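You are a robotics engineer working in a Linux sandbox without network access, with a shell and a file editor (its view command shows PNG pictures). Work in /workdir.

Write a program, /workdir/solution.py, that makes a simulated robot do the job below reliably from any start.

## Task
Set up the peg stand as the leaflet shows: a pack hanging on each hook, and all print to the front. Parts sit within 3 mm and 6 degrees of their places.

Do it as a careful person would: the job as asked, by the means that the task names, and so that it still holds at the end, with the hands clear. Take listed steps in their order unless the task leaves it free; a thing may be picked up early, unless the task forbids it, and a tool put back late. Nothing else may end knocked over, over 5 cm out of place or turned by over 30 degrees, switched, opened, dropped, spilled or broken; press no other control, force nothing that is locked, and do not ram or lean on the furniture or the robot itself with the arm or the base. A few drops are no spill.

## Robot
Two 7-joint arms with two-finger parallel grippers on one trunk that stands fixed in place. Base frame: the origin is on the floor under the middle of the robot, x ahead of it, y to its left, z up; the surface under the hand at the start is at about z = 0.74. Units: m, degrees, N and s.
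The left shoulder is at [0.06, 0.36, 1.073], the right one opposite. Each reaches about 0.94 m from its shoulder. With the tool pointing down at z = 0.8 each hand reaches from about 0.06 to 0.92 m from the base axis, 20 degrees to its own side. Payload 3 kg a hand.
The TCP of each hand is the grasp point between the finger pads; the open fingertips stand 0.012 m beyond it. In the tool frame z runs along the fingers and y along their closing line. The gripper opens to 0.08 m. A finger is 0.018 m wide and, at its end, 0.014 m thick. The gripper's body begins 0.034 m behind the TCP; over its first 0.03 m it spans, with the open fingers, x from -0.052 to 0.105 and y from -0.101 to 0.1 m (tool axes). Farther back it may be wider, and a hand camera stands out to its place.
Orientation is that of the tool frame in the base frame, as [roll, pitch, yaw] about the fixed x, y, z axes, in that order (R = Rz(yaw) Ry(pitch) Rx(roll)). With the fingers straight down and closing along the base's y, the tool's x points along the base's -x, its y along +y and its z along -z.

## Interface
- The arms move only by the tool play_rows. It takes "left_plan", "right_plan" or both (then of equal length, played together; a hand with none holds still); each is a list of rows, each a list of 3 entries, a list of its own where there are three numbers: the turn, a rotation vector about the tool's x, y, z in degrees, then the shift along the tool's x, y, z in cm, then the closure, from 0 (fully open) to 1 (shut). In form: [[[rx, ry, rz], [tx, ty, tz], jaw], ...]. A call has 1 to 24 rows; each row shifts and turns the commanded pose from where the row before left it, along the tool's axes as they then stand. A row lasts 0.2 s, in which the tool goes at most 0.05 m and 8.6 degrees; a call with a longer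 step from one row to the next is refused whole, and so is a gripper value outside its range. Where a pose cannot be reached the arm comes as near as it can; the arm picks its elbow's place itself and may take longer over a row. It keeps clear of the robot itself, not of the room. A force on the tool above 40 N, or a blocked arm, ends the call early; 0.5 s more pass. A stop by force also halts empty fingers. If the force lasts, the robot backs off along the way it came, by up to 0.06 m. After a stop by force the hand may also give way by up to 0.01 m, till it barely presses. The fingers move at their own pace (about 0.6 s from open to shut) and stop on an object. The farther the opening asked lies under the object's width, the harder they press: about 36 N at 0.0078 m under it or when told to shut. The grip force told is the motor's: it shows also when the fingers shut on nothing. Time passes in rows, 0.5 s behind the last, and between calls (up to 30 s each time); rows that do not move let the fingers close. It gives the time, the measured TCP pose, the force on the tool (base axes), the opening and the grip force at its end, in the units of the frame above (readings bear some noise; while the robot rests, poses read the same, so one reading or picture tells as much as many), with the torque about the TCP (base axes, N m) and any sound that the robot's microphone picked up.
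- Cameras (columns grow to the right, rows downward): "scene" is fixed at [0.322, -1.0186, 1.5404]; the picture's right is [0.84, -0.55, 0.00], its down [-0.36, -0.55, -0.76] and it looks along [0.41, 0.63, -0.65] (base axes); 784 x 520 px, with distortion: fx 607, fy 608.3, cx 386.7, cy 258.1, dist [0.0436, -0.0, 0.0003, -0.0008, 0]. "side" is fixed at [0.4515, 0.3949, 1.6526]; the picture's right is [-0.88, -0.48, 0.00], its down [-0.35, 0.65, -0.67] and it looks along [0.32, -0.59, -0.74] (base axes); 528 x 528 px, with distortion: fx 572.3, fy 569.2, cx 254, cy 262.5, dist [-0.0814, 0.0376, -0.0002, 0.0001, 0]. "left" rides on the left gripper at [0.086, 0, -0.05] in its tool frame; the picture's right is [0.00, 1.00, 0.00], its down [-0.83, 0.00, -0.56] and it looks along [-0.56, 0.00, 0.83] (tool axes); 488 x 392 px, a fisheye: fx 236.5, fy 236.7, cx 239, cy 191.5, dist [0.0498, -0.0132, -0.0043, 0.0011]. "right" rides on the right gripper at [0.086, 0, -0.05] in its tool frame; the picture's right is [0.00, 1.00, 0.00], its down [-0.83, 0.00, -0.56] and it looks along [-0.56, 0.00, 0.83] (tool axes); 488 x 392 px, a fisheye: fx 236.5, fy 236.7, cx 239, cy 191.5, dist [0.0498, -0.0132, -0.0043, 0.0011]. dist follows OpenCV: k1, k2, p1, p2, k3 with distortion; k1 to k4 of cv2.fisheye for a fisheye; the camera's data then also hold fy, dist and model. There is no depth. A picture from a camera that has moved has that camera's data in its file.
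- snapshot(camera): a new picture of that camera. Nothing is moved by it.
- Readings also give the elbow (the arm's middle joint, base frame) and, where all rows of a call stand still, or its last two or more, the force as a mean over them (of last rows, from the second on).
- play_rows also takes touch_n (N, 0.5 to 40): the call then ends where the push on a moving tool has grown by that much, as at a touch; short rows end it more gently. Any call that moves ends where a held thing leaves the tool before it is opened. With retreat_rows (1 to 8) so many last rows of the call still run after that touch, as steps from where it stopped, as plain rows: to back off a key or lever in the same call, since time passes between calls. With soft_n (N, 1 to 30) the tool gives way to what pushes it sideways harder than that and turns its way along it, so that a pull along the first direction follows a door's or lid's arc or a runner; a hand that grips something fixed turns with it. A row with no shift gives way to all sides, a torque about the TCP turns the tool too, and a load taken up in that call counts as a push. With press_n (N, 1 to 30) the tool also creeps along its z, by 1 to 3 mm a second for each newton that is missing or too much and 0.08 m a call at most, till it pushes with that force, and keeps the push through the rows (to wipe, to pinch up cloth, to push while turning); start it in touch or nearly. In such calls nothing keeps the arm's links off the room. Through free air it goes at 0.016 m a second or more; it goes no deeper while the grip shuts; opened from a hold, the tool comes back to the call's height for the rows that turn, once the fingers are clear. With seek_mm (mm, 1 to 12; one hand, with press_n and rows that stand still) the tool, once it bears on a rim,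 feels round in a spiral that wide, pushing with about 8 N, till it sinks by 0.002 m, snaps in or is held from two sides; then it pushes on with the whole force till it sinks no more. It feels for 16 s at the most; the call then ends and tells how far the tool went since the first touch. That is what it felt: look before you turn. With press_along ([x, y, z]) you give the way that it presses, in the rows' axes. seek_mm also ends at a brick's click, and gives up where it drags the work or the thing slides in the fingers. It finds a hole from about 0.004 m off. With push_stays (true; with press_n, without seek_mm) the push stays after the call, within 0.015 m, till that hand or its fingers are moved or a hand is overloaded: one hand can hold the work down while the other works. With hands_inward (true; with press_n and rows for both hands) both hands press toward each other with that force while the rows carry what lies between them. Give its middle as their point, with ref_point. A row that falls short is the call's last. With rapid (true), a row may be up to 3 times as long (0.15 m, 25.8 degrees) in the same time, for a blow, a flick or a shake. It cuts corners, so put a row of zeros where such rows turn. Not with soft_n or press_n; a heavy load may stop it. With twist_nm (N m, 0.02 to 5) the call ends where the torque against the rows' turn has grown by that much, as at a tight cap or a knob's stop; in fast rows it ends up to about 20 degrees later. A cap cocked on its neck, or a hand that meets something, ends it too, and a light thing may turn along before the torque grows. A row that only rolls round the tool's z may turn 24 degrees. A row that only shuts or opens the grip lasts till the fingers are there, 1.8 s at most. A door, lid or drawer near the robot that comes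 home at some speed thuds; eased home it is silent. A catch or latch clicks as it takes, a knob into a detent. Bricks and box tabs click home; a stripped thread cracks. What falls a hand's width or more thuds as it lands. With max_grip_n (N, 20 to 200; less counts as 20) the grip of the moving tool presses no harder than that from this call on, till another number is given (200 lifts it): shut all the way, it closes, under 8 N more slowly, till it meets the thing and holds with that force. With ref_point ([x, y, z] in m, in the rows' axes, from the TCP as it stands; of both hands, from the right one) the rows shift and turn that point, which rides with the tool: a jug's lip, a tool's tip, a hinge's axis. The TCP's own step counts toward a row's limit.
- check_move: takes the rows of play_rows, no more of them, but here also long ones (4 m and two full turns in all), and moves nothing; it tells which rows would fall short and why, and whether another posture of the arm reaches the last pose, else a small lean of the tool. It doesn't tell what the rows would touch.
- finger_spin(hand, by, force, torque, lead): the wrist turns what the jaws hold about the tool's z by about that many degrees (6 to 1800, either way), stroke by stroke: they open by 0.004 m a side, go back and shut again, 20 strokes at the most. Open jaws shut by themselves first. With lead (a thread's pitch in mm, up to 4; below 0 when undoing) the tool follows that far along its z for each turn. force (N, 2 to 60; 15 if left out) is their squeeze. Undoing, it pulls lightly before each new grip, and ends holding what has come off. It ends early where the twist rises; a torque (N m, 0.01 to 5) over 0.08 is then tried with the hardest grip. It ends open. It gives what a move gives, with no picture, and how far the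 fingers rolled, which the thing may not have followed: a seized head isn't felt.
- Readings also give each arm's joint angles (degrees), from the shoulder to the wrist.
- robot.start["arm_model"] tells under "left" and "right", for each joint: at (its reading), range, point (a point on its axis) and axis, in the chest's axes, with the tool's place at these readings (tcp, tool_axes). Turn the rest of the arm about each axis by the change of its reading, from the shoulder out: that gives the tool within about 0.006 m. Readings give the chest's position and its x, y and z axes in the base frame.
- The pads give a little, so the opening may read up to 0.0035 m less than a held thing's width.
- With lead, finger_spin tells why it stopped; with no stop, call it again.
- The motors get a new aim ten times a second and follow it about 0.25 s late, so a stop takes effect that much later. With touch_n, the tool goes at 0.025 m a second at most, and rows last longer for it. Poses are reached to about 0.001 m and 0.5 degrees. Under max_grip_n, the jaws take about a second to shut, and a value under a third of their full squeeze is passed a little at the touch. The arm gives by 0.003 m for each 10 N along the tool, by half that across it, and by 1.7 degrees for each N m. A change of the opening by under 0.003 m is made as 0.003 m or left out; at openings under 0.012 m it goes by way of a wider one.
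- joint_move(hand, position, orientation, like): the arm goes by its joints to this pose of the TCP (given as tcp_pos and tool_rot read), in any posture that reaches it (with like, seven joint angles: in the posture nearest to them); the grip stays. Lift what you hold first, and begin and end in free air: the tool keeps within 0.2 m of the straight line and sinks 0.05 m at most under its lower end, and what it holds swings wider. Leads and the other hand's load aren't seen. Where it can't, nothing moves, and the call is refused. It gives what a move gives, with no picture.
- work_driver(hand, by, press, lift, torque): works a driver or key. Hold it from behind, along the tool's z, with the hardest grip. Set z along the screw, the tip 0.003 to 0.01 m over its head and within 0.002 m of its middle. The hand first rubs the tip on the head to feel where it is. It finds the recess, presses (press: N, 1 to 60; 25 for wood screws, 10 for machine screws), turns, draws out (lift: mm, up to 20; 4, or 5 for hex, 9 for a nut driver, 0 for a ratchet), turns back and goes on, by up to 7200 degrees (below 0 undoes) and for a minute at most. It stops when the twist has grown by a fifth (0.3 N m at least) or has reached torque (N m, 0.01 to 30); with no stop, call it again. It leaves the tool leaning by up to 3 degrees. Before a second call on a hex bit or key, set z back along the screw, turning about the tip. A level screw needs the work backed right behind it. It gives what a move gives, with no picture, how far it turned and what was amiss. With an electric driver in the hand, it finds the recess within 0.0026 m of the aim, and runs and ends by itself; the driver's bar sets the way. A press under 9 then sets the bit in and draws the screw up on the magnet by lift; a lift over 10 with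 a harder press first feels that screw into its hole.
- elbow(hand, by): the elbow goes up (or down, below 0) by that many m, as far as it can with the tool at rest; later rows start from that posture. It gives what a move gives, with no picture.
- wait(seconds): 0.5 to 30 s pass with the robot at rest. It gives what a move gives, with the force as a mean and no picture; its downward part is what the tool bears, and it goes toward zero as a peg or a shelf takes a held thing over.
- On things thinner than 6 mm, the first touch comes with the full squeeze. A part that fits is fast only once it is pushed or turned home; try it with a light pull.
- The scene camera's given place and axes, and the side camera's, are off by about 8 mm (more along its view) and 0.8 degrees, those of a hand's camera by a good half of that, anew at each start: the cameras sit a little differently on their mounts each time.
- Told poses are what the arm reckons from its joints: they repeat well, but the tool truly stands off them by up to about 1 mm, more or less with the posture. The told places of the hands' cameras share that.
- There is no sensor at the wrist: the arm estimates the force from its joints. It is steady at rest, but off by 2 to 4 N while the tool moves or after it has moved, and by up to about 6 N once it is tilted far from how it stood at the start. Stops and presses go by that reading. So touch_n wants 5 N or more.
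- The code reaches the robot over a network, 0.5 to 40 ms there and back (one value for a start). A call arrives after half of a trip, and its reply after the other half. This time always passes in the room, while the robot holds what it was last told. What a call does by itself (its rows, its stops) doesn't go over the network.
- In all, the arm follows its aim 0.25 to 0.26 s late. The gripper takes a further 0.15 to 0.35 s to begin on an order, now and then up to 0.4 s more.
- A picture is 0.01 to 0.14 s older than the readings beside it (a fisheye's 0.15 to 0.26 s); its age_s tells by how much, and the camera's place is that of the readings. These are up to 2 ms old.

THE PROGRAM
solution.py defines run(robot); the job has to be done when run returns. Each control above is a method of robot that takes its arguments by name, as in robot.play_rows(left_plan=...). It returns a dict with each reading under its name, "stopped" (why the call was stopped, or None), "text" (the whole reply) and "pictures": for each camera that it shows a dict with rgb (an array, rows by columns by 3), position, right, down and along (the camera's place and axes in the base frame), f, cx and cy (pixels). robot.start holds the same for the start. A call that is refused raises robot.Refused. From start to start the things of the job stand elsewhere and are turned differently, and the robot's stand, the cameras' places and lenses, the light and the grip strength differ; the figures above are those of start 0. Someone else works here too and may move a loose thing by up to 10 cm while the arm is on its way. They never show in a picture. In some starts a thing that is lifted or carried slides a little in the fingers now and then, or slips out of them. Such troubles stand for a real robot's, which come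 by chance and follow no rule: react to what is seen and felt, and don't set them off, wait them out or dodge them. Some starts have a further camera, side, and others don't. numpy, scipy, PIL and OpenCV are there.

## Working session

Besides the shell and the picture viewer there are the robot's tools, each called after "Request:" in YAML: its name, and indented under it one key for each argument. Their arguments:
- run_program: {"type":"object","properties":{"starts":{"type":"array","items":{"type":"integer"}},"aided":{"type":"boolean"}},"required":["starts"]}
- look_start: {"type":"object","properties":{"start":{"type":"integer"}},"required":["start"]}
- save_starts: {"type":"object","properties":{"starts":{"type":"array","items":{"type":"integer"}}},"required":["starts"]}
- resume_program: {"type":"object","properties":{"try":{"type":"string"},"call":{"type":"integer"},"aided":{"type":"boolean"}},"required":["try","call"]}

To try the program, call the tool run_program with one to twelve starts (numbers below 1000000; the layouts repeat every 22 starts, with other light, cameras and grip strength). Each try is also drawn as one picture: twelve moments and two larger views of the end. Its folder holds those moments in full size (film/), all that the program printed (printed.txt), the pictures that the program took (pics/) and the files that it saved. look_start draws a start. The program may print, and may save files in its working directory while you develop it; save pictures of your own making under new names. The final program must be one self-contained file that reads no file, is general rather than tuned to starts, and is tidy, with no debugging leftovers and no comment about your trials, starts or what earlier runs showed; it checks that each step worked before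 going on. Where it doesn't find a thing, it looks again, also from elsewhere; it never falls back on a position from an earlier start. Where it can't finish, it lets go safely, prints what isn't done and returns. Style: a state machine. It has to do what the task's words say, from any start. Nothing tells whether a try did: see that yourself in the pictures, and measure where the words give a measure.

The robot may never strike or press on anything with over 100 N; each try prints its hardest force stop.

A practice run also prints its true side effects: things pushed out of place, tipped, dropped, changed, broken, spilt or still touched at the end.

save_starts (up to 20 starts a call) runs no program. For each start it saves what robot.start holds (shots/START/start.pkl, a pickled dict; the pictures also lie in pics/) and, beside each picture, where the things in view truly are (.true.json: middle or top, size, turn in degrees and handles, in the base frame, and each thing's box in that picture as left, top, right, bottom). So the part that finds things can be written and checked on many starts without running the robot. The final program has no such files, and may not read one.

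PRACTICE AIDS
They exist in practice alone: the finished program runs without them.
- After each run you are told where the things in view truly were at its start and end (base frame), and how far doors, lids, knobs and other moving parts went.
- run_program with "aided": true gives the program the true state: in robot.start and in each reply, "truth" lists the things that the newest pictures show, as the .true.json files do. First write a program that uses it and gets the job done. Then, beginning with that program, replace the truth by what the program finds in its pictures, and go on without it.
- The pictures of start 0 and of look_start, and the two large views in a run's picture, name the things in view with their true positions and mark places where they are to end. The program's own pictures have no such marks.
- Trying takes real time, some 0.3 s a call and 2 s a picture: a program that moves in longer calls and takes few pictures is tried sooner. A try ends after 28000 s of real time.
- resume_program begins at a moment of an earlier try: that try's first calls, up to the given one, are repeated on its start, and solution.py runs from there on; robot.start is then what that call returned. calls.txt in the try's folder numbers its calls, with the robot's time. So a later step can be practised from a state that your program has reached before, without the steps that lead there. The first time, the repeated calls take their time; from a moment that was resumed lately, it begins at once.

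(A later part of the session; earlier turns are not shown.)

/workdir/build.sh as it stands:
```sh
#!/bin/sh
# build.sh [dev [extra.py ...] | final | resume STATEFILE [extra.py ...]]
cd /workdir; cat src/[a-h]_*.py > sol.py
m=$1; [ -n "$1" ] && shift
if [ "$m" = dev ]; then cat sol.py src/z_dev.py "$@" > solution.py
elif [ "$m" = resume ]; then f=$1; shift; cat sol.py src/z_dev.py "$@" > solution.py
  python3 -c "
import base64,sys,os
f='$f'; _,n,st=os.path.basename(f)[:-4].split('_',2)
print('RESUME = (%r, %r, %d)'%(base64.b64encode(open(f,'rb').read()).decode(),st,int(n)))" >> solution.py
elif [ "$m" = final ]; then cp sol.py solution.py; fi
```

```bash
cd /workdir && cat src/h_main.py; cat t_hookrest.py; cat src/x_inject.py
```

```text
# ---------------------------------------------------------------- the state machine

class State(Enum):
    SURVEY = "look over the whole table"
    CHOOSE = "take up the first open task"
    SEARCH = "look for a thing that has gone"
    PLAN = "find the next step towards the thing's place"
    PICK = "take the thing"
    HAND_OVER = "pass it to the other hand"
    DRAG = "slide it to where it can be taken"
    PUT = "put it in its place, or down for a new grasp"
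    LAY_ASIDE = "lay it on the table as it is held"
    CHECK = "see that it stayed where it was put"
    REVIEW = "measure the whole stand"
    RECOVER = "draw back and look again after a trouble"
    GIVE_UP = "lay down what is held"
    FINISH = "report, and take the hands away"
    DONE = "return"


Task = namedtuple("Task", "thing slot")

STATE_FOR_SITE = {"origin": State.PICK, "hand-over": State.HAND_OVER, "drag": State.DRAG}
SURVEY_OFFSETS = np.array([[0, 0, 0], [-0.05, 0.06, 0.02], [0.02, -0.06, 0.03], [-0.09, 0, 0]])
SEARCH_RADII = (0.09, 0.18)
MOST_TROUBLES = 20
MOST_PLANS = 70


class Job:
    """Runs the skills in the leaflet's order. Each handler returns the next state."""

    def __init__(self, robot):
        self.robot = robot
        self.skills = Skills(robot)
        self.scene, self.planner = self.skills.scene, self.skills.planner
        self.task = self.step = self.putter = None
        self.counts = Counter()

    def run(self, state=State.SURVEY):
        while state is not State.DONE:
            try:
                state = getattr(self, state.name.lower())()
            except Exception as trouble:  # a failed step, a refused call or a fit that broke down
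                print(f"{state.name}: {trouble}")
                state = self.after_trouble(state)

    def after_trouble(self, state):
        if state in (State.PICK, State.HAND_OVER, State.DRAG, State.PUT):
            self.planner.shun(self.task.thing, self.step)
        if state is State.FINISH:
            return State.DONE
        if state is State.GIVE_UP:
            return State.FINISH
        return State.RECOVER if self.count("trouble") <= MOST_TROUBLES else State.GIVE_UP

    def count(self, what):
        """How often this has now happened in the present task."""
        self.counts[what, self.task] += 1
        return self.counts[what, self.task]

    def open_tasks(self):
        """What is not in its place: the hooks from the right, the packs from the left, the header."""
        scene, tasks = self.scene, []
        hung = [is_placed(pack, scene.pack_place(slot)) for slot, pack in enumerate(scene.packs)]
        spare = [hook for hook in scene.hooks if hook not in map(scene.hook_in, range(3))]
        for slot in (2, 1, 0):
            if not scene.hook_in(slot) and all(scene.hanging_slot(pack) != slot for pack in scene.known()):
                spare.sort(key=lambda hook: -1 if hook.carrier else np.inf if hook.pose is None
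                           else length(hook.middle - scene.hook_place(slot)[:3, 3]))
                tasks.append(Task(spare.pop(0), slot))
        tasks += [Task(pack, slot) for slot, pack in enumerate(scene.packs) if not hung[slot]]
        if not is_placed(scene.header, scene.header_place()):
            tasks.append(Task(scene.header, None))
        return tasks

    # ---- states

    def survey(self):
        done = self.count("survey") - 1
        if done == len(SURVEY_OFFSETS):
            return State.GIVE_UP
        self.skills.survey(SURVEY_OFFSETS[done])
        return State.SURVEY if self.scene.frame.pose is None else State.CHOOSE

    def choose(self):
        if self.scene.frame.pose is None:
            return State.SURVEY
        tasks = self.open_tasks()
        if not tasks:
            return State.REVIEW
        self.task = next((task for task in tasks if task.thing.carrier), tasks[0])
        return State.SEARCH if self.task.thing.pose is None or self.newly_lost() else State.PLAN

    def newly_lost(self):
        return [thing for thing in self.scene.things
                if thing.pose is None and thing.last_pose is not None and self.counts[thing] < len(SEARCH_RADII)]

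    def search(self):
        for thing in self.newly_lost():
            self.counts[thing] += 1
            self.skills.search(thing, SEARCH_RADII[self.counts[thing] - 1])
            if thing.pose is not None:
                self.counts[thing] = 0
            return State.CHOOSE
        return State.SURVEY

    def plan(self):
        if self.count("plan") > MOST_PLANS:
            return State.GIVE_UP
        thing = self.task.thing
        if thing.carrier and thing.carrier.grasp.rough:
            return State.LAY_ASIDE
        last_resort = self.counts["laid aside", self.task] >= 2
        steps = self.planner.route(thing, self.planner.goals(*self.task), last_resort)
        if not steps and thing.carrier:
            return State.LAY_ASIDE
        steps = steps or self.planner.dragging(thing) or self.planner.shifting(thing)
        if not steps:
            if self.count("no way") > 2:
                return State.GIVE_UP
            raise Trouble(f"there is no way to put the {thing.name} in its place")
        self.step = steps[0]
        return STATE_FOR_SITE.get(self.step.site.kind, State.PUT)

    def pick(self):
        self.skills.pick(self.task.thing, self.step)
        return State.PLAN

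    def hand_over(self):
        self.skills.hand_over(self.task.thing, self.step)
        return State.PLAN

    def drag(self):
        self.skills.drag(self.task.thing, self.step)
        self.task.thing.lose()
        return State.CHOOSE

    def put(self):
        self.putter = self.skills.put(self.task.thing, self.step.site)
        return State.CHECK

    def lay_aside(self):
        thing = self.task.thing
        self.count("laid aside")
        self.skills.lay_aside(thing.carrier)
        thing.lose()
        return State.CHOOSE

    def check(self):
        thing = self.task.thing
        self.skills.check(thing, self.putter)
        if self.step.grasp is None and thing in [task.thing for task in self.open_tasks()]:
            self.skills.examine([thing], 0.18, 2)
        return State.CHOOSE

    def review(self):
        if not self.skills.examine([part for part in self.scene.parts if part.pose is not None], 0.27, 2):
            raise Trouble("there is no place to look at the stand from")
        return State.CHOOSE if self.open_tasks() else State.FINISH

    def recover(self):
        for arm in self.skills.arms:
            if self.scene.frame.pose is not None:
                self.skills.withdraw(arm)
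        thing = self.task and self.task.thing
        if thing and thing.carrier:
            if self.count("trouble in hand") % 3 == 0 or thing.carrier.grasp.rough:
                return State.LAY_ASIDE
            self.skills.watch(thing.carrier)
            self.skills.inspect(thing.carrier)
        elif thing and thing.pose is not None:
            self.skills.examine([thing], 0.2, 2)
        return State.CHOOSE

    def give_up(self):
        for arm in self.skills.arms:
            if arm.held:
                self.skills.lay_aside(arm)
        return State.FINISH

    def finish(self):
        if self.scene.frame.pose is None:
            print("Not done: the frame was not found.")
        elif self.open_tasks():
            print("Not in place:", ", ".join(task.thing.name for task in self.open_tasks()))
        else:
            print("The stand is set up.")
        for arm in self.skills.arms:
            self.skills.park(arm)
        return State.DONE


def run(robot):
    Job(robot).run()
import sys; sys.path.insert(0,'/workdir')
from tools import *
import sol as S, time
run,st,call,slot=map(int,sys.argv[1:5])
m,job=lstate(run,st,call,'plan'); sc=job.scene; pl=job.planner; h=job.task.thing
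for a in pl.arms: a.held=None
h.carrier=None
for spot in ((0.66,-0.7),(0.63,-0.2)):
  for k in (1,2,3,4):
    h.pose=S.resting_poses(h.shape,[np.r_[spot,0.74]],rests=h.shape.rests[k:k+1],step=30)[2]; t=time.time()
    print(spot,k,end=' '); pl.route(h,pl.goals(h,slot))

# ---- practice: let things fall on purpose, to try the recovery
CHANCE = dict(hook=1.0, pack=0.0, header=0.0); STOP_AFTER = None; SEED = 0
_play0 = Arm._play
def _play(arm, rows, **o):
    th = arm.held
    if th is None or arm.other.held: return _play0(arm, rows, **o)
    sc = DEV['job'].scene; rng = DEV.setdefault('rng', np.random.default_rng(int(abs(arm.camera.focal[0]) * 1000) + SEED)); plans = DEV.setdefault('plans', {})
    kind = th.name.split()[-1]; key = (kind, DEV['job'].task.slot)
    if key not in plans:
        u = rng.random()
        plans[key] = None if rng.random() > CHANCE[kind] else ['way', rng.uniform(0.05, {'header': 1.0}.get(kind, 0.6))] if u < {'hook': .15, 'pack': .4, 'header': .6}[kind] else \
            ['x', rng.uniform(-130, -5 if kind != 'pack' else -70)] if u < .6 or kind != 'hook' else ['z', rng.uniform(25, 46)]
    p = plans[key]
    if p is None: return _play0(arm, rows, **o)
    T = arm.pose
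    for k, (r, t, c) in enumerate(rows):
        T = T @ pose(turn(np.array(r) * DEG), np.array(t) / 100); x, y, z = (inverse(sc.frame.pose) @ T @ arm.grip)[:3, 3] * 1e3
        if p[0] == 'way': p[1] -= length(np.array(t)) / 100
        near = DEV.get('staged') == key and abs(y) < 100
        if x < -125 and abs(y) < 100 and z > 30: DEV['staged'] = key
        if p[0] == 'way' and p[1] < 0 or p[0] == 'x' and near and x > p[1] or p[0] == 'z' and near and x > -8 and z - BAR_TOP < p[1]:
            plans[key] = None; log('INJECT', th.name, p[0], np.round([x, y, z]))
            side = arm.side + '_plan'; still = [0, 0, 0]
            arm.robot.play_rows(**{side: rows[:k + 1]}, **o)
            arm.robot.play_rows(**{side: [[still, still, max(0, 1 - (arm.width + 0.012) / 0.08)]] * 5})
            real = arm.robot.play_rows
            arm.robot.play_rows = lambda **k: (arm.robot.__dict__.pop('play_rows'), dict(real(**k), stopped='left the tool'))[1]
            return _play0(arm, [[still, still, max(0, 1 - (arm.width + 0.012) / 0.08)]])
    return _play0(arm, rows, **o)
Arm._play = _play
def _at_plan(job):
    if STOP_AFTER and STOP_AFTER(job): log('STOPPED FOR PRACTICE'); raise SystemError('stop')
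DEV['at_plan'] = _at_plan
```

```bash
cd /workdir && ./build.sh dev && cat ev.sh lg.sh && sed -n 1,145p src/z_dev.py | cut -c1-200 | head -80
```

```text
#!/bin/sh
# ev.sh RUN START a b : the main events only
W=${W:-190} /workdir/lg.sh "$@" | grep -E 'INJECT|TROUBLE|SHORT|find |route|shifting|LAY_|GIVE|joint_move|LOST|STOP |Error' | grep -v 'route [a-z-]* lean0 [a-z]* *$' | sed -E 's/ (from|cam)\[[^]]*\]//g; s/ lean0//g; s/origin/o/g; s/hand-over/HO/g; s/ right/ R/g; s/ left / L /g; s/\(([-0-9]+\.[0-9]{3})[0-9] ([-0-9]+\.[0-9]{3})[0-9] ([-0-9]+\.[0-9]{3})[0-9]\)/(\1 \2 \3)/g; s/; the commanded.*one//; s/stopped in row//'
#!/bin/sh
# lg.sh RUN START [from-call [to-call]] : log lines, shortened
f=$(ls -d /workdir/runs/$(printf %03d $(expr $1 + 0))_start$2)/log.txt
awk -v a=${3:-0} -v b=${4:-99999} '{n=substr($2,2)+0; if ($2 !~ /^#/ || (n>=a && n<=b)) print}' $f | sed -E 's/^ *[0-9.]+ //; s/ +/ /g; s/\[ /[/g; s/ \]/]/g; s/-0\. /0 /g; s/\. / /g; s/\.\]/]/g; s/ cpu [0-9]+//' | cut -c1-${W:-170}


# ================================================================ development only
import pickle, time, copy, base64, zlib, traceback, sys, io
np.set_printoptions(precision=1, suppress=True, linewidth=220)
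DEV = dict(log=None, t=0.0, n=0, calls=0, truth=[], job=None, cpu=time.process_time())
PACKCOL = {'pack of hair pins': 'red', 'pack of hair ties': 'blue', 'pack of hair clips': 'yellow'}
def heading(frame): return math.atan2(frame[1, 0], frame[0, 0]) / DEG
def log(*a):
    print('%6.1f #%d' % (DEV['t'], DEV['calls']), *a, file=DEV['log']); DEV['log'].flush()
def perr(T, U):
    return np.r_[(T[:3, 3] - U[:3, 3]) * 1e3, np.degrees(turn_vector(T @ inverse(U)))].round(1)
import warnings; warnings.filterwarnings('ignore', 'Gimbal')
def pstr(T):
    return 'None' if T is None else '(%.4f %.4f %.4f)' % tuple(T[:3, 3]) + str(Rotation.from_matrix(T[:3, :3]).as_euler('xyz', degrees=True).round(1))
CENTRE = {FRAME: ('peg stand frame', (-40, 0, 108)), HOOK: ('display hook', (-30, 0, -5)), HEADER: ('header board', (0, 0, 35))}
CENTRE.update({PACKS[c]: (n, (0, 0, 53)) for n, c in PACKCOL.items()})
def vs_truth(thing):
    if thing.pose is None or thing.shape not in CENTRE: return ''
    name, c = CENTRE[thing.shape]; mine = (thing.pose @ shift(*c))[:3, 3]
    ts = [t for t in DEV['truth'] if t['name'] == name]
    if not ts: return ''
    t = min(ts, key=lambda t: length(mine - t['centre']))
    return 'ERR %s yaw %.1f tilt %.1f/%s' % (((mine - t['centre']) * 1e3).round(1), (heading(thing.pose) - t['yaw'] - 90 + 180) % 360 - 180, np.degrees(np.arccos(np.clip(thing.pose[2, 2], -1, 1))), t.
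class Spy:
    def __init__(s, robot): s.r = robot; s.start = robot.start; s.Refused = robot.Refused
    def play_rows(s, **k):
        r = s.r.play_rows(**k); DEV['t'] = r['t']; DEV['calls'] += 1
        side = 'left' if 'left_plan' in k else 'right'
        DEV['text'] = r['text']
        snd = [l for l in r['text'].split('\n') if 'sound' in l or 'thud' in l or 'heard' in l]
        if r['stopped'] and 'as much as was asked' not in r['stopped'] or snd: log('   STOP', side, (r['stopped'] or '')[:130], 'F', r[side + '_contact_force'], snd)
        return r
    def joint_move(s, **k):
        r = s.r.joint_move(**k); DEV['calls'] += 1; log('   joint_move', k['hand'], np.round(k['like']), '->', r[k['hand'] + '_joint angles'], r['stopped']); return r
    def snapshot(s, **k):
        r = s.r.snapshot(**k); DEV['calls'] += 1; DEV['truth'] = (r.get('truth') or []) + [t for t in DEV['truth'] if DEV.get('tt') == DEV['calls'] - 2 and t['name'] not in [u['name'] for u in r.get('
        return r
def wrap(cls, name, after):
    f = getattr(cls, name)
    def g(*a, **k):
        r = f(*a, **k); after(r, *a, **k); return r
    setattr(cls, name, g)
def _look(v, arm):
    DEV['n'] += 1; v.n = DEV['n']; sc = DEV['job'].scene
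    pickle.dump(dict(rgb=v.rgb, hand=v.hand, parts=tuple(v.robot_parts), side=arm.side, w=arm.width, mount_error=arm.camera.mount_error, wood=arm.camera.wood, told=arm.camera.told_mount,
                     focal=arm.camera.focal, centre=arm.camera.centre, bend=arm.camera.bend, truth=DEV['truth'], poses=[t.pose for t in sc.things], held=[bool(t.carrier) for t in sc.things],
                     grasp=arm.grasp and tuple(arm.grasp), margins=None if sc.table is None else (sc.table.margins * 200).astype(np.uint8)), open('v%03d.pkl' % v.n, 'wb'))
wrap(Arm, 'look', _look)
wrap(Arm, 'read', lambda r, a, reply: setattr(a, 'force', np.array(reply[a.side + '_contact_force'])))
wrap(View, '__init__', lambda r, s, c, rgb, *a: setattr(s, 'rgb', rgb))
_pol = Scene._polish
def _polish(s, thing, ev, *a):
    r = _pol(s, thing, ev, *a); DEV.setdefault('merits', []).append(round(float(r.merit), 2)); return r
Scene._polish = _polish
def merits(): return DEV.pop('merits', [])
_follow = Scene.follow
def follow(s, thing, views, spread, **k):
    b = thing.pose; r = _follow(s, thing, views, spread, **k)
    log('   follow', thing.name, [v.n for v in views], r, merits(), 'moved', perr(thing.pose, b), vs_truth(thing)); return r
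Scene.follow = follow
_track = Scene.track
def track(s, thing, views, base=None):
    b = thing.pose; r = _track(s, thing, views, base)
    log('   track', thing.name, [v.n for v in views], r, 'moved', perr(thing.pose, b), vs_truth(thing)); return r
Scene.track = track
_measure = Scene.measure
def measure(s, priors, views, *a, **k):
    b = {t: t.pose for t in priors}; r = _measure(s, priors, views, *a, **k)
    for t in priors:
        if r[t] < .55 or abs(perr(t.pose, b[t])).max() > 1 or len(priors) > 1: log('   measure', t.name, [v.n for v in views], 'met %.2f' % r[t], 'moved', perr(t.pose, b[t]), vs_truth(t))
    return r
Scene.measure = measure
wrap(Scene, 'find', lambda r, s, t, v: log('   find', t.name, [x.n for x in v], sorted(merits())[::-1][:3], 'DIM' if t.is_dim and r else '', pstr(t.pose), vs_truth(t)))
wrap(Thing, 'lose', lambda r, t: log('   LOST', t.name, pstr(t.last_pose)))
wrap(Arm, 'jaws', lambda r, a, w, **k: k and log('   jaws', a.side, w, k, '->', a.width, 'F', a.force))
def _feel(r, a, hands, *x, **k): (r or length(a.force) > 5) and log('   feel', a.side, r, 'left', perr(a.pose, hands[-1]), 'F', a.force)
wrap(Arm, 'feel', _feel)
def _move(r, a, hands, *x, **k):
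    e = perr(a.pose, hands[-1])
```

Request:
run_program:
  starts: [111,122,126,127,114,117,120,129]
  aided: true

```text
start 111: the program ran to its end; ended at 584 s after 397 calls; force stops 0; side effects: none; picture: runs/041_start111/film.png
truly, at the start (base frame, m): display hook middle [0.68, 0.215, 0.785], turned -90.0 degrees; pack of hair pins middle [0.662, -0.374, 0.793], turned 126.0 degrees; display hook middle [0.68, 0.15, 0.785], turned -90.0 degrees; pack of hair ties middle [0.639, -0.136, 0.793], turned -110.0 degrees; display hook middle [0.68, 0.085, 0.785], turned -90.0 degrees; pack of hair clips middle [0.812, -0.442, 0.793], turned 36.0 degrees; header board middle [0.845, 0.18, 0.781], turned -90.0 degrees; peg stand frame middle [0.76, -0.15, 0.848], turned -90.0 degrees
truly, at the end (base frame, m): display hook middle [0.77, -0.065, 0.899], turned -90.0 degrees; pack of hair pins middle [0.765, -0.066, 0.839], turned -90.0 degrees; display hook middle [0.77, -0.15, 0.899], turned -90.0 degrees; pack of hair ties middle [0.765, -0.15, 0.839], turned -90.0 degrees; display hook middle [0.77, -0.235, 0.899], turned -90.0 degrees; pack of hair clips middle [0.765, -0.235, 0.839], turned -90.0 degrees; header board middle [0.8, -0.15, 0.975], turned -90.0 degrees
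PICK: the fingers met something on the way to the header
The stand is set up.

start 122: the program ran to its end; ended at 687 s after 459 calls; force stops 0; side effects: none; picture: runs/041_start122/film.png
truly, at the start (base frame, m): display hook middle [0.73, 0.115, 0.785], turned -90.0 degrees; pack of hair pins middle [0.791, -0.532, 0.793], turned 144.0 degrees; display hook middle [0.73, 0.05, 0.785], turned -90.0 degrees; pack of hair ties middle [0.608, -0.57, 0.793], turned 163.0 degrees; display hook middle [0.73, -0.015, 0.785], turned -90.0 degrees; pack of hair clips middle [0.667, -0.464, 0.793], turned 28.0 degrees; header board middle [0.895, 0.08, 0.781], turned -90.0 degrees; peg stand frame middle [0.81, -0.25, 0.848], turned -90.0 degrees
truly, at the end (base frame, m): display hook middle [0.82, -0.165, 0.899], turned -90.0 degrees; pack of hair pins middle [0.815, -0.165, 0.839], turned -90.0 degrees; display hook middle [0.82, -0.25, 0.899], turned -90.0 degrees; pack of hair ties middle [0.815, -0.251, 0.839], turned -90.0 degrees; display hook middle [0.82, -0.335, 0.899], turned -90.0 degrees; pack of hair clips middle [0.815, -0.335, 0.839], turned -90.0 degrees; header board middle [0.851, -0.25, 0.975], turned -90.0 degrees
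PUT: the blue pack keeps moving in the hand
PUT: the yellow pack slipped out of the fingers
The stand is set up.

start 126: the program ran to its end; ended at 559 s after 369 calls; force stops 0; side effects: none; picture: runs/041_start126/film.png
truly, at the start (base frame, m): display hook middle [0.68, 0.215, 0.785], turned -90.0 degrees; pack of hair pins middle [0.726, -0.608, 0.793], turned -96.0 degrees; display hook middle [0.68, 0.15, 0.785], turned -90.0 degrees; pack of hair ties middle [0.711, -0.36, 0.793], turned 169.0 degrees; display hook middle [0.68, 0.085, 0.785], turned -90.0 degrees; pack of hair clips middle [0.657, -0.617, 0.793], turned 57.0 degrees; header board middle [0.845, 0.18, 0.781], turned -90.0 degrees; peg stand frame middle [0.76, -0.15, 0.848], turned -90.0 degrees
truly, at the end (base frame, m): display hook middle [0.77, -0.065, 0.899], turned -90.0 degrees; pack of hair pins middle [0.764, -0.065, 0.839], turned -90.0 degrees; display hook middle [0.77, -0.15, 0.899], turned -90.0 degrees; pack of hair ties middle [0.766, -0.15, 0.839], turned -91.0 degrees; display hook middle [0.77, -0.234, 0.899], turned -90.0 degrees; pack of hair clips middle [0.765, -0.234, 0.839], turned -90.0 degrees; header board middle [0.8, -0.15, 0.975], turned -90.0 degrees
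The stand is set up.

start 127: the program ran to its end; ended at 549 s after 382 calls; force stops 0; side effects: none; picture: runs/041_start127/film.png
truly, at the start (base frame, m): display hook middle [0.73, 0.165, 0.785], turned -90.0 degrees; pack of hair pins middle [0.632, -0.421, 0.793], turned -75.0 degrees; display hook middle [0.73, 0.1, 0.785], turned -90.0 degrees; pack of hair ties middle [0.684, -0.517, 0.793], turned 31.0 degrees; display hook middle [0.73, 0.035, 0.785], turned -90.0 degrees; pack of hair clips middle [0.709, -0.43, 0.793], turned -101.0 degrees; header board middle [0.895, 0.13, 0.781], turned -90.0 degrees; peg stand frame middle [0.81, -0.2, 0.848], turned -90.0 degrees
truly, at the end (base frame, m): display hook middle [0.82, -0.115, 0.899], turned -90.0 degrees; pack of hair pins middle [0.816, -0.115, 0.839], turned -90.0 degrees; display hook middle [0.82, -0.199, 0.899], turned -90.0 degrees; pack of hair ties middle [0.816, -0.2, 0.839], turned -90.0 degrees; display hook middle [0.82, -0.286, 0.899], turned -90.0 degrees; pack of hair clips middle [0.815, -0.286, 0.839], turned -90.0 degrees; header board middle [0.851, -0.2, 0.975], turned -90.0 degrees
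The stand is set up.

start 114: the program ran to its end; ended at 534 s after 348 calls; force stops 0; side effects: none; picture: runs/041_start114/film.png
truly, at the start (base frame, m): display hook middle [0.68, 0.065, 0.785], turned -90.0 degrees; pack of hair pins middle [0.669, -0.555, 0.793], turned 117.0 degrees; display hook middle [0.68, 0.0, 0.785], turned -90.0 degrees; pack of hair ties middle [0.807, -0.551, 0.793], turned 17.0 degrees; display hook middle [0.68, -0.065, 0.785], turned -90.0 degrees; pack of hair clips middle [0.637, -0.329, 0.793], turned -2.0 degrees; header board middle [0.845, 0.03, 0.781], turned -90.0 degrees; peg stand frame middle [0.76, -0.3, 0.848], turned -90.0 degrees
truly, at the end (base frame, m): display hook middle [0.77, -0.215, 0.899], turned -90.0 degrees; pack of hair pins middle [0.765, -0.216, 0.839], turned -90.0 degrees; display hook middle [0.77, -0.3, 0.899], turned -90.0 degrees; pack of hair ties middle [0.766, -0.3, 0.839], turned -90.0 degrees; display hook middle [0.77, -0.385, 0.899], turned -90.0 degrees; pack of hair clips middle [0.765, -0.385, 0.839], turned -90.0 degrees; header board middle [0.8, -0.3, 0.975], turned -90.0 degrees
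The stand is set up.

start 117: the program ran to its end; ended at 565 s after 385 calls; force stops 0; side effects: none; picture: runs/041_start117/film.png
truly, at the start (base frame, m): display hook middle [0.68, 0.115, 0.785], turned -90.0 degrees; pack of hair pins middle [0.817, -0.567, 0.793], turned -58.0 degrees; display hook middle [0.68, 0.05, 0.785], turned -90.0 degrees; pack of hair ties middle [0.692, -0.638, 0.793], turned -70.0 degrees; display hook middle [0.68, -0.015, 0.785], turned -90.0 degrees; pack of hair clips middle [0.719, -0.525, 0.793], turned -113.0 degrees; header board middle [0.845, 0.08, 0.781], turned -90.0 degrees; peg stand frame middle [0.76, -0.25, 0.848], turned -90.0 degrees
truly, at the end (base frame, m): display hook middle [0.77, -0.165, 0.899], turned -90.0 degrees; pack of hair pins middle [0.765, -0.166, 0.839], turned -90.0 degrees; display hook middle [0.77, -0.25, 0.899], turned -90.0 degrees; pack of hair ties middle [0.766, -0.25, 0.839], turned -90.0 degrees; display hook middle [0.77, -0.335, 0.899], turned -90.0 degrees; pack of hair clips middle [0.765, -0.335, 0.839], turned -90.0 degrees; header board middle [0.8, -0.25, 0.975], turned -90.0 degrees
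The stand is set up.

start 120: the program ran to its end; ended at 591 s after 395 calls; force stops 0; side effects: none; picture: runs/041_start120/film.png
truly, at the start (base frame, m): display hook middle [0.68, 0.115, 0.785], turned -90.0 degrees; pack of hair pins middle [0.632, -0.496, 0.793], turned -39.0 degrees; display hook middle [0.68, 0.05, 0.785], turned -90.0 degrees; pack of hair ties middle [0.564, -0.216, 0.793], turned 95.0 degrees; display hook middle [0.68, -0.015, 0.785], turned -90.0 degrees; pack of hair clips middle [0.579, -0.423, 0.793], turned -3.0 degrees; header board middle [0.845, 0.08, 0.781], turned -90.0 degrees; peg stand frame middle [0.76, -0.25, 0.848], turned -90.0 degrees
truly, at the end (base frame, m): display hook middle [0.77, -0.165, 0.899], turned -90.0 degrees; pack of hair pins middle [0.765, -0.165, 0.839], turned -90.0 degrees; display hook middle [0.77, -0.25, 0.899], turned -90.0 degrees; pack of hair ties middle [0.765, -0.25, 0.839], turned -90.0 degrees; display hook middle [0.77, -0.335, 0.899], turned -90.0 degrees; pack of hair clips middle [0.765, -0.335, 0.839], turned -90.0 degrees; header board middle [0.8, -0.25, 0.975], turned -90.0 degrees
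The stand is set up.

start 129: the program ran to its end; ended at 598 s after 398 calls; force stops 0; side effects: none; picture: runs/041_start129/film.png
truly, at the start (base frame, m): display hook middle [0.68, 0.115, 0.785], turned -90.0 degrees; pack of hair pins middle [0.737, -0.477, 0.793], turned -23.0 degrees; display hook middle [0.68, 0.05, 0.785], turned -90.0 degrees; pack of hair ties middle [0.604, -0.609, 0.793], turned 167.0 degrees; display hook middle [0.68, -0.015, 0.785], turned -90.0 degrees; pack of hair clips middle [0.675, -0.543, 0.793], turned -53.0 degrees; header board middle [0.845, 0.08, 0.781], turned -90.0 degrees; peg stand frame middle [0.76, -0.25, 0.848], turned -90.0 degrees
truly, at the end (base frame, m): display hook middle [0.77, -0.165, 0.899], turned -90.0 degrees; pack of hair pins middle [0.765, -0.165, 0.839], turned -90.0 degrees; display hook middle [0.77, -0.25, 0.899], turned -90.0 degrees; pack of hair ties middle [0.765, -0.25, 0.839], turned -90.0 degrees; display hook middle [0.77, -0.334, 0.899], turned -90.0 degrees; pack of hair clips middle [0.765, -0.334, 0.839], turned -90.0 degrees; header board middle [0.8, -0.25, 0.975], turned -90.0 degrees
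The stand is set up.
```

```bash
cd /workdir && ./ev.sh 041 111 | tail -12; echo; ./ev.sh 041 122 | tail -22
```

```text
#26 find hook [1, 2, 3, 4, 5, 6, 7, 8] [1.4, 1.39, 1.35] (0.710 0.149 0.790)[0 -0.2 -0.8] ERR [0.3 0.3 0.2] yaw -0.8 tilt 0.2/1
#26 find hook [1, 2, 3, 4, 5, 6, 7, 8] [1.35, 1.34, 1.21] (0.710 0.214 0.790)[0.1 -0.1 0.6] ERR [0.2 -0.6 0.4] yaw 0.6 tilt 0.1/1
#26 route o R x[0 7 20] | bar R 
#79 route o R x[0 -6 22] | bar R 
#126 route o R x[0 -9 22] | bar R 
#172 route o R y[-5 0 82] | prong R 
#213 route o R y[-6 0 81] | prong R 
#253 route o R y[-1 0 80] | prong R 
#295 route o L x[0 50 68] | HO (0.615 0.030 0.825)[0 0 0] R x[0 -70 64] | posts R 
#307 TROUBLE the fingers met something on the way to the header
#315 route o L x[0 25 68] | HO (0.615 0.030 0.825)[0 0 0] R x[0 -70 64] | posts R 
#331 route HO (0.615 0.030 0.825)[0 0 0] R x[0 -70 64] | posts R 

#27 find red pack [1, 2, 3, 4, 5, 6, 7, 8] [1.68, 1.68, 1.68] (0.791 -0.531 0.740)[0.1 -0.1 -126] ERR [0 1 0.1] yaw 0.0 tilt 0.2/0
#27 find blue pack [1, 2, 3, 4, 5, 6, 7, 8] [1.66, 1.65, 1.64] (0.607 -0.569 0.740)[0 -0.3 -107.2] ERR [-0.7 0.4 0.4] yaw -0.2 tilt 0.3/0
#27 find yellow pack [1, 2, 3, 4, 5, 6, 7, 8] [1.53, 1.53, 1.53] (0.666 -0.463 0.739)[0 0 118.3] ERR [-0.4 0.9 -0.3] yaw 0.3 tilt 0.0/0
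#27 find hook [1, 2, 3, 4, 5, 6, 7, 8] [1.56, 1.55, 1.52] (0.760 0.050 0.789)[0.1 -0.3 -0.7] ERR [0.2 1.1 -0.3] yaw -0.7 tilt 0.3/1
#27 find hook [1, 2, 3, 4, 5, 6, 7, 8] [1.51, 1.49, 1.48] (0.760 -0.014 0.790)[0 -0.2 0.1] ERR [0 0.4 -0.1] yaw 0.1 tilt 0.2/1
#27 find hook [1, 2, 3, 4, 5, 6, 7, 8] [1.5, 1.48, 1.39] (0.760 0.115 0.789)[0.1 -0.2 -1.3] ERR [0.2 1.5 -0.2] yaw -1.3 tilt 0.2/1
#27 route o R x[0 0 19] | bar R 
#74 route o R x[0 -6 22] | bar R 
#121 route o R x[0 -5 22] | bar R 
#172 route o R y[-5 0 82] | prong R 
#215 route o R y[-5 0 82] | prong R 
#242 TROUBLE the blue pack keeps moving in the hand
#273 route o R y[-5 0 82] | prong R 
#292 STOP R  4 (right hand): the held thing L the tool F [-0.4, -1.8, 0.8] []
#293 LOST yellow pack (0.682 -0.451 0.834)[-2 1.6 126.6]
#293 TROUBLE the yellow pack slipped out of the fingers
#302 find yellow pack [81, 82, 83] [1.87, 1.86, 1.86] (0.683 -0.467 0.750)[-73.7 -89.7 -167.6] ERR [-0.3 0 0.2] yaw 73.4 tilt 89.9/90
#302 route o R y[10 0 77] | table (0.660 -0.500 0.740)[0 0 -90] R y[-5 0 82] | prong R 
#317 route table (0.660 -0.500 0.740)[0 0 -90] R y[-5 0 82] | prong R 
#333 route o R y[-5 0 82] | prong R 
#375 route o lean15 L x[0 126 64] | HO (0.680 0.030 0.825)[0 0 0] R x[0 0 68] | posts R 
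#393 route HO (0.680 0.030 0.825)[0 0 0] R x[0 0 68] | posts R 
```

```bash
cd /workdir && W=220 ./lg.sh 041 111 294 335
```

```text
#295 follow yellow pack [81, 82] True [1.42, 1.43] moved [-0.5 0.5 0.7 0.3 0.3 -0.4] ERR [0.4 0.5 1] yaw -0.1 tilt 1.1/1
#295 measure yellow pack [81, 82] met 0.78 moved [0.1 -0.5 -0.6 -0.2 -0.1 0] ERR [0.5 0.2 0.4] yaw -0.1 tilt 1.1/1
#295 measure frame [81, 82] met 0.61 moved [-0.3 -0.1 -0.2 0 0.1 0] ERR [0 0.1 0.6] yaw 0.1 tilt 0.1/0
#295 CHOOSE ('yellow pack', 2)
#295 PLAN ('header', None)
#295 route origin lean0 left x[0 50 68] from[0 67 74] cam[0 -7 7] | hand-over (0.6150 0.0300 0.8250)[0 0 0] right x[0 -70 64] from[0 -21 98] cam[0 -10 -2] | posts lean0 right 
#295 PICK ('header', None)
#301 follow header [83] True [2.04] moved [-1.4 0.9 0.2 -0.1 0.5 -0.1] ERR [-0.8 1.1 0] yaw -0.0 tilt 0.2/0
#305 follow header [84, 83] True [2.09] moved [-0.1 0 0 0 0 -0] ERR [-0.9 1.1 0] yaw -0.1 tilt 0.2/0
#307 feel left True left [0.7 2 3.2 0.3 -0.1 0.1] F [0.3 1.1 0.9]
#307 TROUBLE the fingers met something on the way to the header
#307 RECOVER ('header', None)
#315 measure frame [85, 86] met 0.51 moved [-0.8 3.1 -0.5 -0.2 -0.1 0.3] 
#315 follow header [85, 86] True [1.95] moved [2 -1.1 -0.3 0.4 -0.2 0.3] ERR [1 -0.2 -0.3] yaw 0.3 tilt 0.3/0
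#315 measure header [85, 86] met 0.92 moved [0.5 -0.1 0.6 -0.2 -1 -0.2] ERR [0.8 -0.1 0.3] yaw 0.1 tilt 1.1/0
#315 measure frame [85, 86] met 0.44 moved [0.9 -0.5 -0.3 0.2 0.1 0.1] 
#315 CHOOSE ('header', None)
#315 PLAN ('header', None)
#315 route origin lean0 left x[0 25 68] from[0 67 74] cam[0 -7 7] | hand-over (0.6150 0.0300 0.8250)[0 0 0] right x[0 -70 64] from[0 -37 93] cam[0 -9 -4] | posts lean0 right 
#315 PICK ('header', None)
#319 follow header [87] True [2.06] moved [-2.3 0.9 -0.3 0.1 0.7 -0] ERR [-1 0.7 -0] yaw 0.1 tilt 0.4/0
#323 follow header [88, 87] True [2.11] moved [0.2 0.2 0 0 0 -0] ERR [-0.8 0.9 0] yaw 0.0 tilt 0.4/0
#325 feel left False left [1.1 1.8 2.3 0.5 -0.1 0.1] F [0.2 3 4.9]
#327 follow header [89, 88, 87] True [2.12] moved [0.1 0.2 0 0 0 -0] ERR [-0.7 1.1 -0] yaw 0.0 tilt 0.4/0
#329 jaws left 0 {'max_grip_n': 200} -> 0.0034 F [-0.1 3 5.9]
#331 jaws left 0 {'max_grip_n': 200} -> 0.0034 F [0.4 -0.4 0.6]
#331 PLAN ('header', None)
#331 route hand-over (0.6150 0.0300 0.8250)[0 0 0] right x[0 -70 64] from[0 -37 93] cam[0 -9 -4] | posts lean0 right 
#331 HAND_OVER ('header', None)
```

```bash
cd /workdir && sed -n 1,75p src/d_arm.py; for s in 126 127 114 117 120 129; do W=200 ./lg.sh 041 $s | grep -A9 "PLAN ('header'" | grep -E "route origin|feel|jaws" | head -4; done
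```

```text
# ---------------------------------------------------------------- arms

class Trouble(Exception):
    """A step didn't go as planned."""


class FellShort(Trouble):
    """The arm didn't get to a pose."""


DOWN = pose(np.diag([-1.0, 1.0, -1.0]))
FULL_OPENING = 0.08
WRIST_TO_TCP = 0.207
GENTLE_GRIP, FULL_GRIP = 20, 200


def tool(place, yaw=0, tilt=0):
    """The hand pointing down, its fingers swung by tilt towards the direction yaw."""
    return moved(about(Z, yaw) @ about(Y, -tilt) @ DOWN, np.array(place, float))


def backed(hand, distance):
    return hand @ pose(place=[0, 0, -distance])


class Kinematics:
    """The arm's joints, for telling beforehand which poses it reaches with ease."""

    def __init__(self, model, chest):
        self.zero, self.limits = np.array(model["at"]) * DEG, np.array(model["range"]) * DEG
        self.points = transform(chest, np.array(model["point"]))
        self.axes = unit(np.array(model["axis"]) @ chest[:3, :3].T)
        self.hand = chest @ pose(turn(turn_vector(np.array(model["tool_axes"]).T)), model["tcp"])
        self.shoulder = self.points[0]
        self.span = length(self.points[3] - self.shoulder) + length(self.points[5] - self.points[3])
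        self.cross = np.cross(np.eye(3), self.axes[:, None])

    def forward(self, joints):
        """The hand's poses, and a point on and the direction of each joint's axis."""
        rotation, place = np.tile(np.eye(3), (len(joints), 1, 1)), np.zeros((len(joints), 3))
        points, axes = [], []
        angles = (joints - self.zero).T[..., None, None]
        for angle, point, axis, cross in zip(angles, self.points, self.axes, self.cross):
            points.append(rotation @ point + place)
            axes.append(rotation @ axis)
            rotation = rotation @ (np.eye(3) + np.sin(angle) * cross + (1 - np.cos(angle)) * cross @ cross)
            place = points[-1] - rotation @ point
        return pose(rotation, place) @ self.hand, np.stack(points, 1), np.stack(axes, 1)

    def may_reach(self, hands):
        return length(hands[..., :3, 3] - WRIST_TO_TCP * hands[..., :3, 2] - self.shoulder) < self.span + 0.09

    def _first_guess(self, hands):
        wrist = hands[:, :3, 3] - WRIST_TO_TCP * hands[:, :3, 2] - self.shoulder
        joints = np.tile(np.array([0, 15, 0, 100, 0, 65, 0]) * DEG, (len(hands), 1))
        joints[:, 0] = np.arctan2(wrist[:, 1], wrist[:, 0])
        guess, _, axes = self.forward(joints)
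        upright = turn(swing(hands[:, :3, 2], guess[:, :3, 2])) @ hands[:, :3, :3]
        joints[:, 6] = (turn_vector(upright @ np.swapaxes(guess[:, :3, :3], 1, 2)) * axes[:, 6]).sum(1)
        return joints

    def solve(self, hands, seeds=None):
        """Joint angles with the elbow up, and how awkward each pose is (infinite: out of reach)."""
        joints = self._first_guess(hands) if seeds is None else seeds.copy()
        freedom = np.array([1, 1, 0.3, 1, 1, 1, 1])
        for _ in range(26):
            now, points, axes = self.forward(joints)
            error = np.hstack([hands[:, :3, 3] - now[:, :3, 3], 0.3 * turn_vector(hands @ inverse(now))])
            columns = np.concatenate([np.cross(axes, now[:, None, :3, 3] - points), 0.3 * axes], -1) * freedom[:, None]
            damping = 0.2 * np.minimum(length(error), 0.08) + 1e-5
            normal = np.swapaxes(columns, 1, 2) @ columns + np.eye(6) * damping[:, None, None]
            step = (columns @ np.linalg.solve(normal, error[..., None]))[..., 0] * freedom
            joints += step / np.maximum(abs(step).max(1, keepdims=True) / 0.4, 1)
#290 route origin lean0 left x[0 50 68] from[0 67 74] cam[0 -7 7] | hand-over (0.6250 0.0300 0.8250)[0 0 0] right x[0 -70 64] from[0 -21 98] cam[0 -10 -2] | posts lean0 right 
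#302 feel left False left [1.1 1.7 2.3 0.6 -0.1 0.1] F [-0.6 5.4 3.1]
#306 jaws left 0 {'max_grip_n': 200} -> 0.0033 F [-0.9 6.4 2.5]
#308 jaws left 0 {'max_grip_n': 200} -> 0.0033 F [1 2.7 -2.4]
#303 route origin lean13 left x[0 126 64] from[0 21 98] cam[0 10 -2] | hand-over (0.6750 0.0300 0.8250)[0 0 0] right x[0 0 68] from[0 -67 74] cam[0 7 7] | posts lean0 right 
#319 jaws left 0 {'max_grip_n': 20} -> 0.0068 F [-5.4 0.2 2.7]
#321 jaws left 0 {'max_grip_n': 200} -> 0.0032 F [-0.4 0.5 -0.3]
#341 jaws right 0 {'max_grip_n': 200} -> 0.0036 F [-1 -0.8 3.9]
#291 route origin lean15 right x[0 -50 64] from[0 -37 93] cam[0 9 4] | posts lean0 right 
#307 jaws right 0 {'max_grip_n': 20} -> 0.0079 F [-5.3 1.1 1]
#309 jaws right 0 {'max_grip_n': 200} -> 0.0034 F [0.6 4 -1]
#291 route origin lean0 left x[0 126 64] from[0 37 93] cam[0 9 -4] | hand-over (0.6300 0.0300 0.8250)[0 0 0] right x[0 0 66] from[0 -53 85] cam[0 8 5] | posts lean0 right 
#307 jaws left 0 {'max_grip_n': 200} -> 0.004 F [0.9 -2 0.9]
#309 jaws left 0 {'max_grip_n': 200} -> 0.004 F [-0.1 -1.1 0.7]
#330 jaws right 0 {'max_grip_n': 200} -> 0.0035 F [0.4 1.7 0]
#302 route origin lean0 left x[0 126 64] from[0 37 93] cam[0 9 -4] | hand-over (0.6200 0.0300 0.8250)[0 0 0] right x[0 0 66] from[0 -53 85] cam[0 8 5] | posts lean0 right 
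#318 jaws left 0 {'max_grip_n': 200} -> 0.0038 F [-0.6 -1.7 0.6]
#320 jaws left 0 {'max_grip_n': 200} -> 0.0038 F [0.6 -1.7 -1]
#332 feel right False left [-0.2 0.4 -1.6 0 0.2 0.2] F [2.1 -4.5 2.2]
#300 route origin lean0 left x[0 126 64] from[0 37 93] cam[0 9 -4] | hand-over (0.6250 0.0300 0.8250)[0 0 0] right x[0 0 66] from[0 -53 85] cam[0 8 5] | posts lean0 right 
#312 feel left False left [0.3 0.1 -0.2 0.2 0.1 -0.3] F [-1.4 4.3 3.3]
#316 jaws left 0 {'max_grip_n': 200} -> 0.004 F [-1.9 4.4 3.1]
#318 jaws left 0 {'max_grip_n': 200} -> 0.004 F [0.6 2.8 -0.2]
```

```bash
cd /workdir && grep -n "HAND_BODY\|def hand_boxes\|def finger_boxes" -A7 src/b_shapes.py | head -50
```

```text
159:HAND_BODY = Boxes.join([
160-    box(25, 102, (-46, -33)), box(33, 104, (-112, -46)), box((-55, -28), 24, (-100, -54)),
161-    box((28, 90), 14, (-95, -62)), box(22, 22, (-26, 2), shift(86, 0, -50) @ about(Y, -34.25)),
162-    box(45, 24, (-260, -112)), box(35, 35, (-260, -112)), box(24, 45, (-260, -112))])
163-
164-
165:def finger_boxes(width):
166-    """The fingers in the tool's frame, the jaws being that far apart."""
167-    inner = width / 2 / MM
168-    return Boxes.join(part for side in (-1, 1) for part in (
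169-        box(FINGER_HALF, (side * inner, side * (inner + 14)), (-10, FINGERTIP)),
170-        box(10.5, (side * (inner + 1), side * (inner + 21)), (-22, -10)),
171-        box(10.5, (side * (inner + 8), side * (inner + 28)), (-36, -22))))
172-
--
174:def hand_boxes(width):
175:    return Boxes.join([finger_boxes(width), HAND_BODY])
176-
177-
178-class Thing:
179-    """A thing in the room; its pose is None while its place is not known."""
180-
181-    def __init__(self, name, shape):
182-        self.name, self.shape = name, shape
```

```bash
cd /workdir && sed -n 75,271p src/d_arm.py
```

```text
            joints += step / np.maximum(abs(step).max(1, keepdims=True) / 0.4, 1)
            joints[:, :6] = np.clip(joints[:, :6], self.limits[:6, 0], self.limits[:6, 1])
            joints[:, 3] = np.maximum(joints[:, 3], 24 * DEG)
        if seeds is None:
            lowest_roll = self.limits[6].mean() - math.pi
            joints[:, 6] = lowest_roll + (joints[:, 6] - lowest_roll) % (2 * math.pi)
        spare_reach = self.span - length(points[:, 5] - self.shoulder)
        spare_turn = np.minimum(joints - self.limits[:, 0], self.limits[:, 1] - joints).min(1) / DEG
        strain = (ramp(spare_reach, 0.03, 0) + ramp(spare_reach, 0.008, 0) + ramp(spare_turn, 25, 5)
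                  + 0.7 * ramp(joints[:, 5] / DEG, 20, 0) + 0.7 * ramp(abs(joints[:, 4]) / DEG, 60, 120))
        is_reached = (length(error) < 0.5 * MM) & (spare_reach > 1.5 * MM) & (spare_turn > 5)
        return joints, np.where(is_reached, strain, np.inf)

    def limbs(self, joints):
        """Boxes round the forearm and the wrist."""
        _, points, axes = self.forward(joints)
        wrist, across = points[:, 5], axes[:, 5]
        forearm = axes[:, 4] * np.sign(((wrist - points[:, 3]) * axes[:, 4]).sum(1, keepdims=True))
        offset = points[:, 6] - wrist
        offset = unit(offset - (offset * axes[:, 6]).sum(1, keepdims=True) * axes[:, 6])
        frames = [pose(np.stack([way, across, np.cross(way, across)], -1), wrist + way * ahead)
                  for way, ahead in ((forearm, -0.16), (offset, 0.044))]
        return Boxes(np.stack(frames, 1), np.array([[0.21, 0.1, 0.055], [0.09, 0.06, 0.06]]))


class Arm:
    """One arm: its readings, its moves, its camera and what it holds."""

    def __init__(self, robot, side):
        start = robot.start
        self.robot, self.side = robot, side
        chest = pose(np.array(start["chest axes"]).T, start["chest position"])
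        self.kinematics = Kinematics(start["arm_model"][side], chest)
        self.held = self.grasp = self.grip = None
        self.camera = self.other = None
        self.read(start)
        self.aim, self.closure = self.pose, 0.0

    def read(self, reply):
        rotation = Rotation.from_euler("xyz", reply[self.side + "_tool_rot"], degrees=True).as_matrix()
        self.pose = pose(rotation, reply[self.side + "_tcp_pos"])
        self.joints = np.array(reply[self.side + "_joint angles"]) * DEG
        self.width, self.squeeze = reply[self.side + "_gripper_width"], reply[self.side + "_finger_force"]
        if self.held:
            self.held.pose = self.pose @ self.grip

    @property
    def solid(self):
        limbs = self.kinematics.limbs(self.joints[None])
        return Boxes.join([hand_boxes(self.width).at(self.pose), Boxes(limbs.poses[0], limbs.halves)])

    @property
    def is_empty(self):
        """Whether the jaws, shut for the present grasp, have nothing between them."""
        return self.width < self.grasp.least_width or self.squeeze < 2

    def hold(self, thing):
        """Note that the thing, where it is now, rides with this hand."""
        self.held, self.grip, thing.carrier = thing, inverse(self.pose) @ thing.pose, self

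    def hold_as(self, facing):
        """Note how the held thing sits in the hand, and which way round: as it was taken to be, or flipped."""
        self.grasp = self.grasp._replace(pose=inverse(facing) @ self.held.pose @ self.grasp.pose)
        self.held.pose = facing
        self.hold(self.held)

    def clamped(self, frame):
        """The nearest pose of the held thing that lies flat between the pads."""
        meant, closing, tcp = frame @ self.grasp.pose, self.pose[:3, 1], self.pose[:3, 3]
        flat = nudged(frame, np.r_[0, 0, 0, swing(meant[:3, 1], closing)], tcp)
        return moved(flat, closing * (closing @ (tcp - (flat @ self.grasp.pose)[:3, 3])))

    def may_hold(self, frame):
        """Whether the held thing can have slid to this pose."""
        slide = length((frame @ inverse(self.grip))[:3, 3] - self.pose[:3, 3])
        return slide < (15 if self.held.shape is HOOK else 35) * MM

    def slack(self, down=4, aside=0, pivot=3):
        """How far the held thing may have moved (mm, degrees): it slides, mostly down, and turns between the pads."""
        closing, lever = self.pose[:3, 1], self.held.middle - self.pose[:3, 3]
        slides = [np.r_[(Z - closing * closing[2]) * down * MM, 0, 0, 0],
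                  np.r_[np.cross(Z, closing) * aside * MM, 0, 0, 0],
                  np.r_[np.cross(closing, lever), closing] * pivot * DEG]
        return np.linalg.cholesky(sum(np.outer(slide, slide) for slide in slides) + spread_of(0.4, 0.4, 0.3, 0.3) ** 2)

    def carrying(self, thing_poses):
        """The hand's poses that put the held thing at those poses."""
        return thing_poses @ inverse(self.grip)

    def _play(self, rows, **options):
        reply = self.robot.play_rows(**{self.side + "_plan": rows}, **options)
        self.read(reply)
        if reply["stopped"]:
            self.aim = self.pose
        if self.held and ("left the tool" in (reply["stopped"] or "") or self.is_empty):
            thing = self.held
            self.let_go()
            if not thing.carrier:
                thing.lose()
            raise Trouble(f"the {thing.name} slipped out of the fingers")
        return reply["stopped"]

    def _still_row(self):
        return [[0, 0, 0], [0, 0, 0], self.closure]

    def _rows(self, hands, step, corners):
        rows, last = [], self.aim
        for hand in hands:
            rotation, offset = turn_vector(inverse(last) @ hand), hand[:3, 3] - last[:3, 3]
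            count = math.ceil(max(length(offset) / step, length(rotation) / min(8 * DEG, 5 * step), 1e-6))
            for k in range(count):
                axes = last[:3, :3] @ turn(rotation * k / count)
                rows.append([(rotation / count / DEG).tolist(), (offset @ axes / count * 100).tolist(), self.closure])
            if corners:
                rows.append(self._still_row())
            last = hand
        return rows

    def _arrive(self, goal):
        """Later rows start from the goal, unless the arm fell short of it."""
        is_reached = length(goal[:3, 3] - self.pose[:3, 3]) < 8 * MM and angle_between(goal, self.pose) < 5
        self.aim = goal if is_reached else self.pose

    def feel(self, hands, step=0.004, touch=8):
        """Go slowly through these poses till a touch; tell whether there was one."""
        rows = self._rows(hands, step, corners=False)
        for first in range(0, len(rows), 24):
            if self._play(rows[first:first + 24], touch_n=touch):
                return True
        self._arrive(hands[-1])
        return False

    def push(self, hands, step=0.01, corners=True):
        """Go through these poses, also against a light contact."""
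        rows = self._rows(hands, step, corners)
        for first in range(0, len(rows), 24):
            stopped = self._play(rows[first:first + 24])
            if stopped:
                raise Trouble(f"the {self.side} arm was stopped: {stopped}")
        self._arrive(hands[-1])

    def move(self, hands, step=0.01, corners=True):
        """Go through these poses in free air, and see that the last one is reached."""
        goal = hands[-1]
        for _ in range(3):
            self.push(hands, step, corners)
            error = self.pose[:3, 3] - goal[:3, 3]
            if length(error) < 2 * MM and angle_between(self.pose, goal) < 0.8:
                self.aim = nudged(goal, 0.35 * np.r_[error, turn_vector(self.pose @ inverse(goal))], goal[:3, 3])
                return
            self.aim, hands = self.pose, [goal]
            if length(error) > 0.03 or angle_between(self.pose, goal) > 10:
                break
        if length(error) > 4 * MM or angle_between(self.pose, goal) > 2:
            raise FellShort(f"the {self.side} arm fell short of a pose")

    def wipe(self, offset, force):
        """Slide the fingertips by a level offset while they press down."""
        rows = self._rows([moved(self.aim, offset)], 0.004, corners=False)
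        for first in range(0, len(rows), 20):
            down = (-self.pose[2, :3]).tolist()
            if self._play([self._still_row()] * 4 + rows[first:first + 20], press_n=force, press_along=down):
                break
        self.aim = self.pose

    def jaws(self, width, **options):
        self.closure = float(np.clip(1 - width / FULL_OPENING, 0, 1))
        self._play([self._still_row()] * 3, **options)

    def pinch(self):
        """Shut the jaws by small steps till they just press, for a thing that a firm grip would dent."""
        for width in np.arange(max(self.grasp.width - 4 * MM, 0), -3 * MM, -3.2 * MM):
            self.jaws(width, max_grip_n=GENTLE_GRIP)
            if self.squeeze > 5 or self.width < self.grasp.least_width:
                break

    def let_go(self):
        thing, self.held = self.held, None
        thing.carrier = self.other if self.other.held is thing else None
        self.jaws(self.grasp.opening)

    def straighten(self):
        """Bring the elbow back over the arm where it has swung far round. The hand must be in free air."""
        if abs(self.joints[2]) > 40 * DEG:
            (joints,), _ = self.kinematics.solve(self.pose[None])
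            angles = Rotation.from_matrix(self.pose[:3, :3]).as_euler("xyz", degrees=True)
            self.read(self.robot.joint_move(hand=self.side, position=self.pose[:3, 3].tolist(),
                                            orientation=angles.tolist(), like=(joints / DEG).tolist()))
            self.aim = self.pose

    def look(self):
        """A picture from the hand's camera, once the hand has come to rest."""
        self._play([self._still_row()])
        picture = self.robot.snapshot(camera=self.side)["pictures"][self.side]
        self.camera = self.camera or Camera(picture, self.pose)
        robot_parts = Boxes.join([finger_boxes(self.width).at(self.pose), self.other.solid])
        return View(self.camera, picture["rgb"], self.pose, robot_parts)
```

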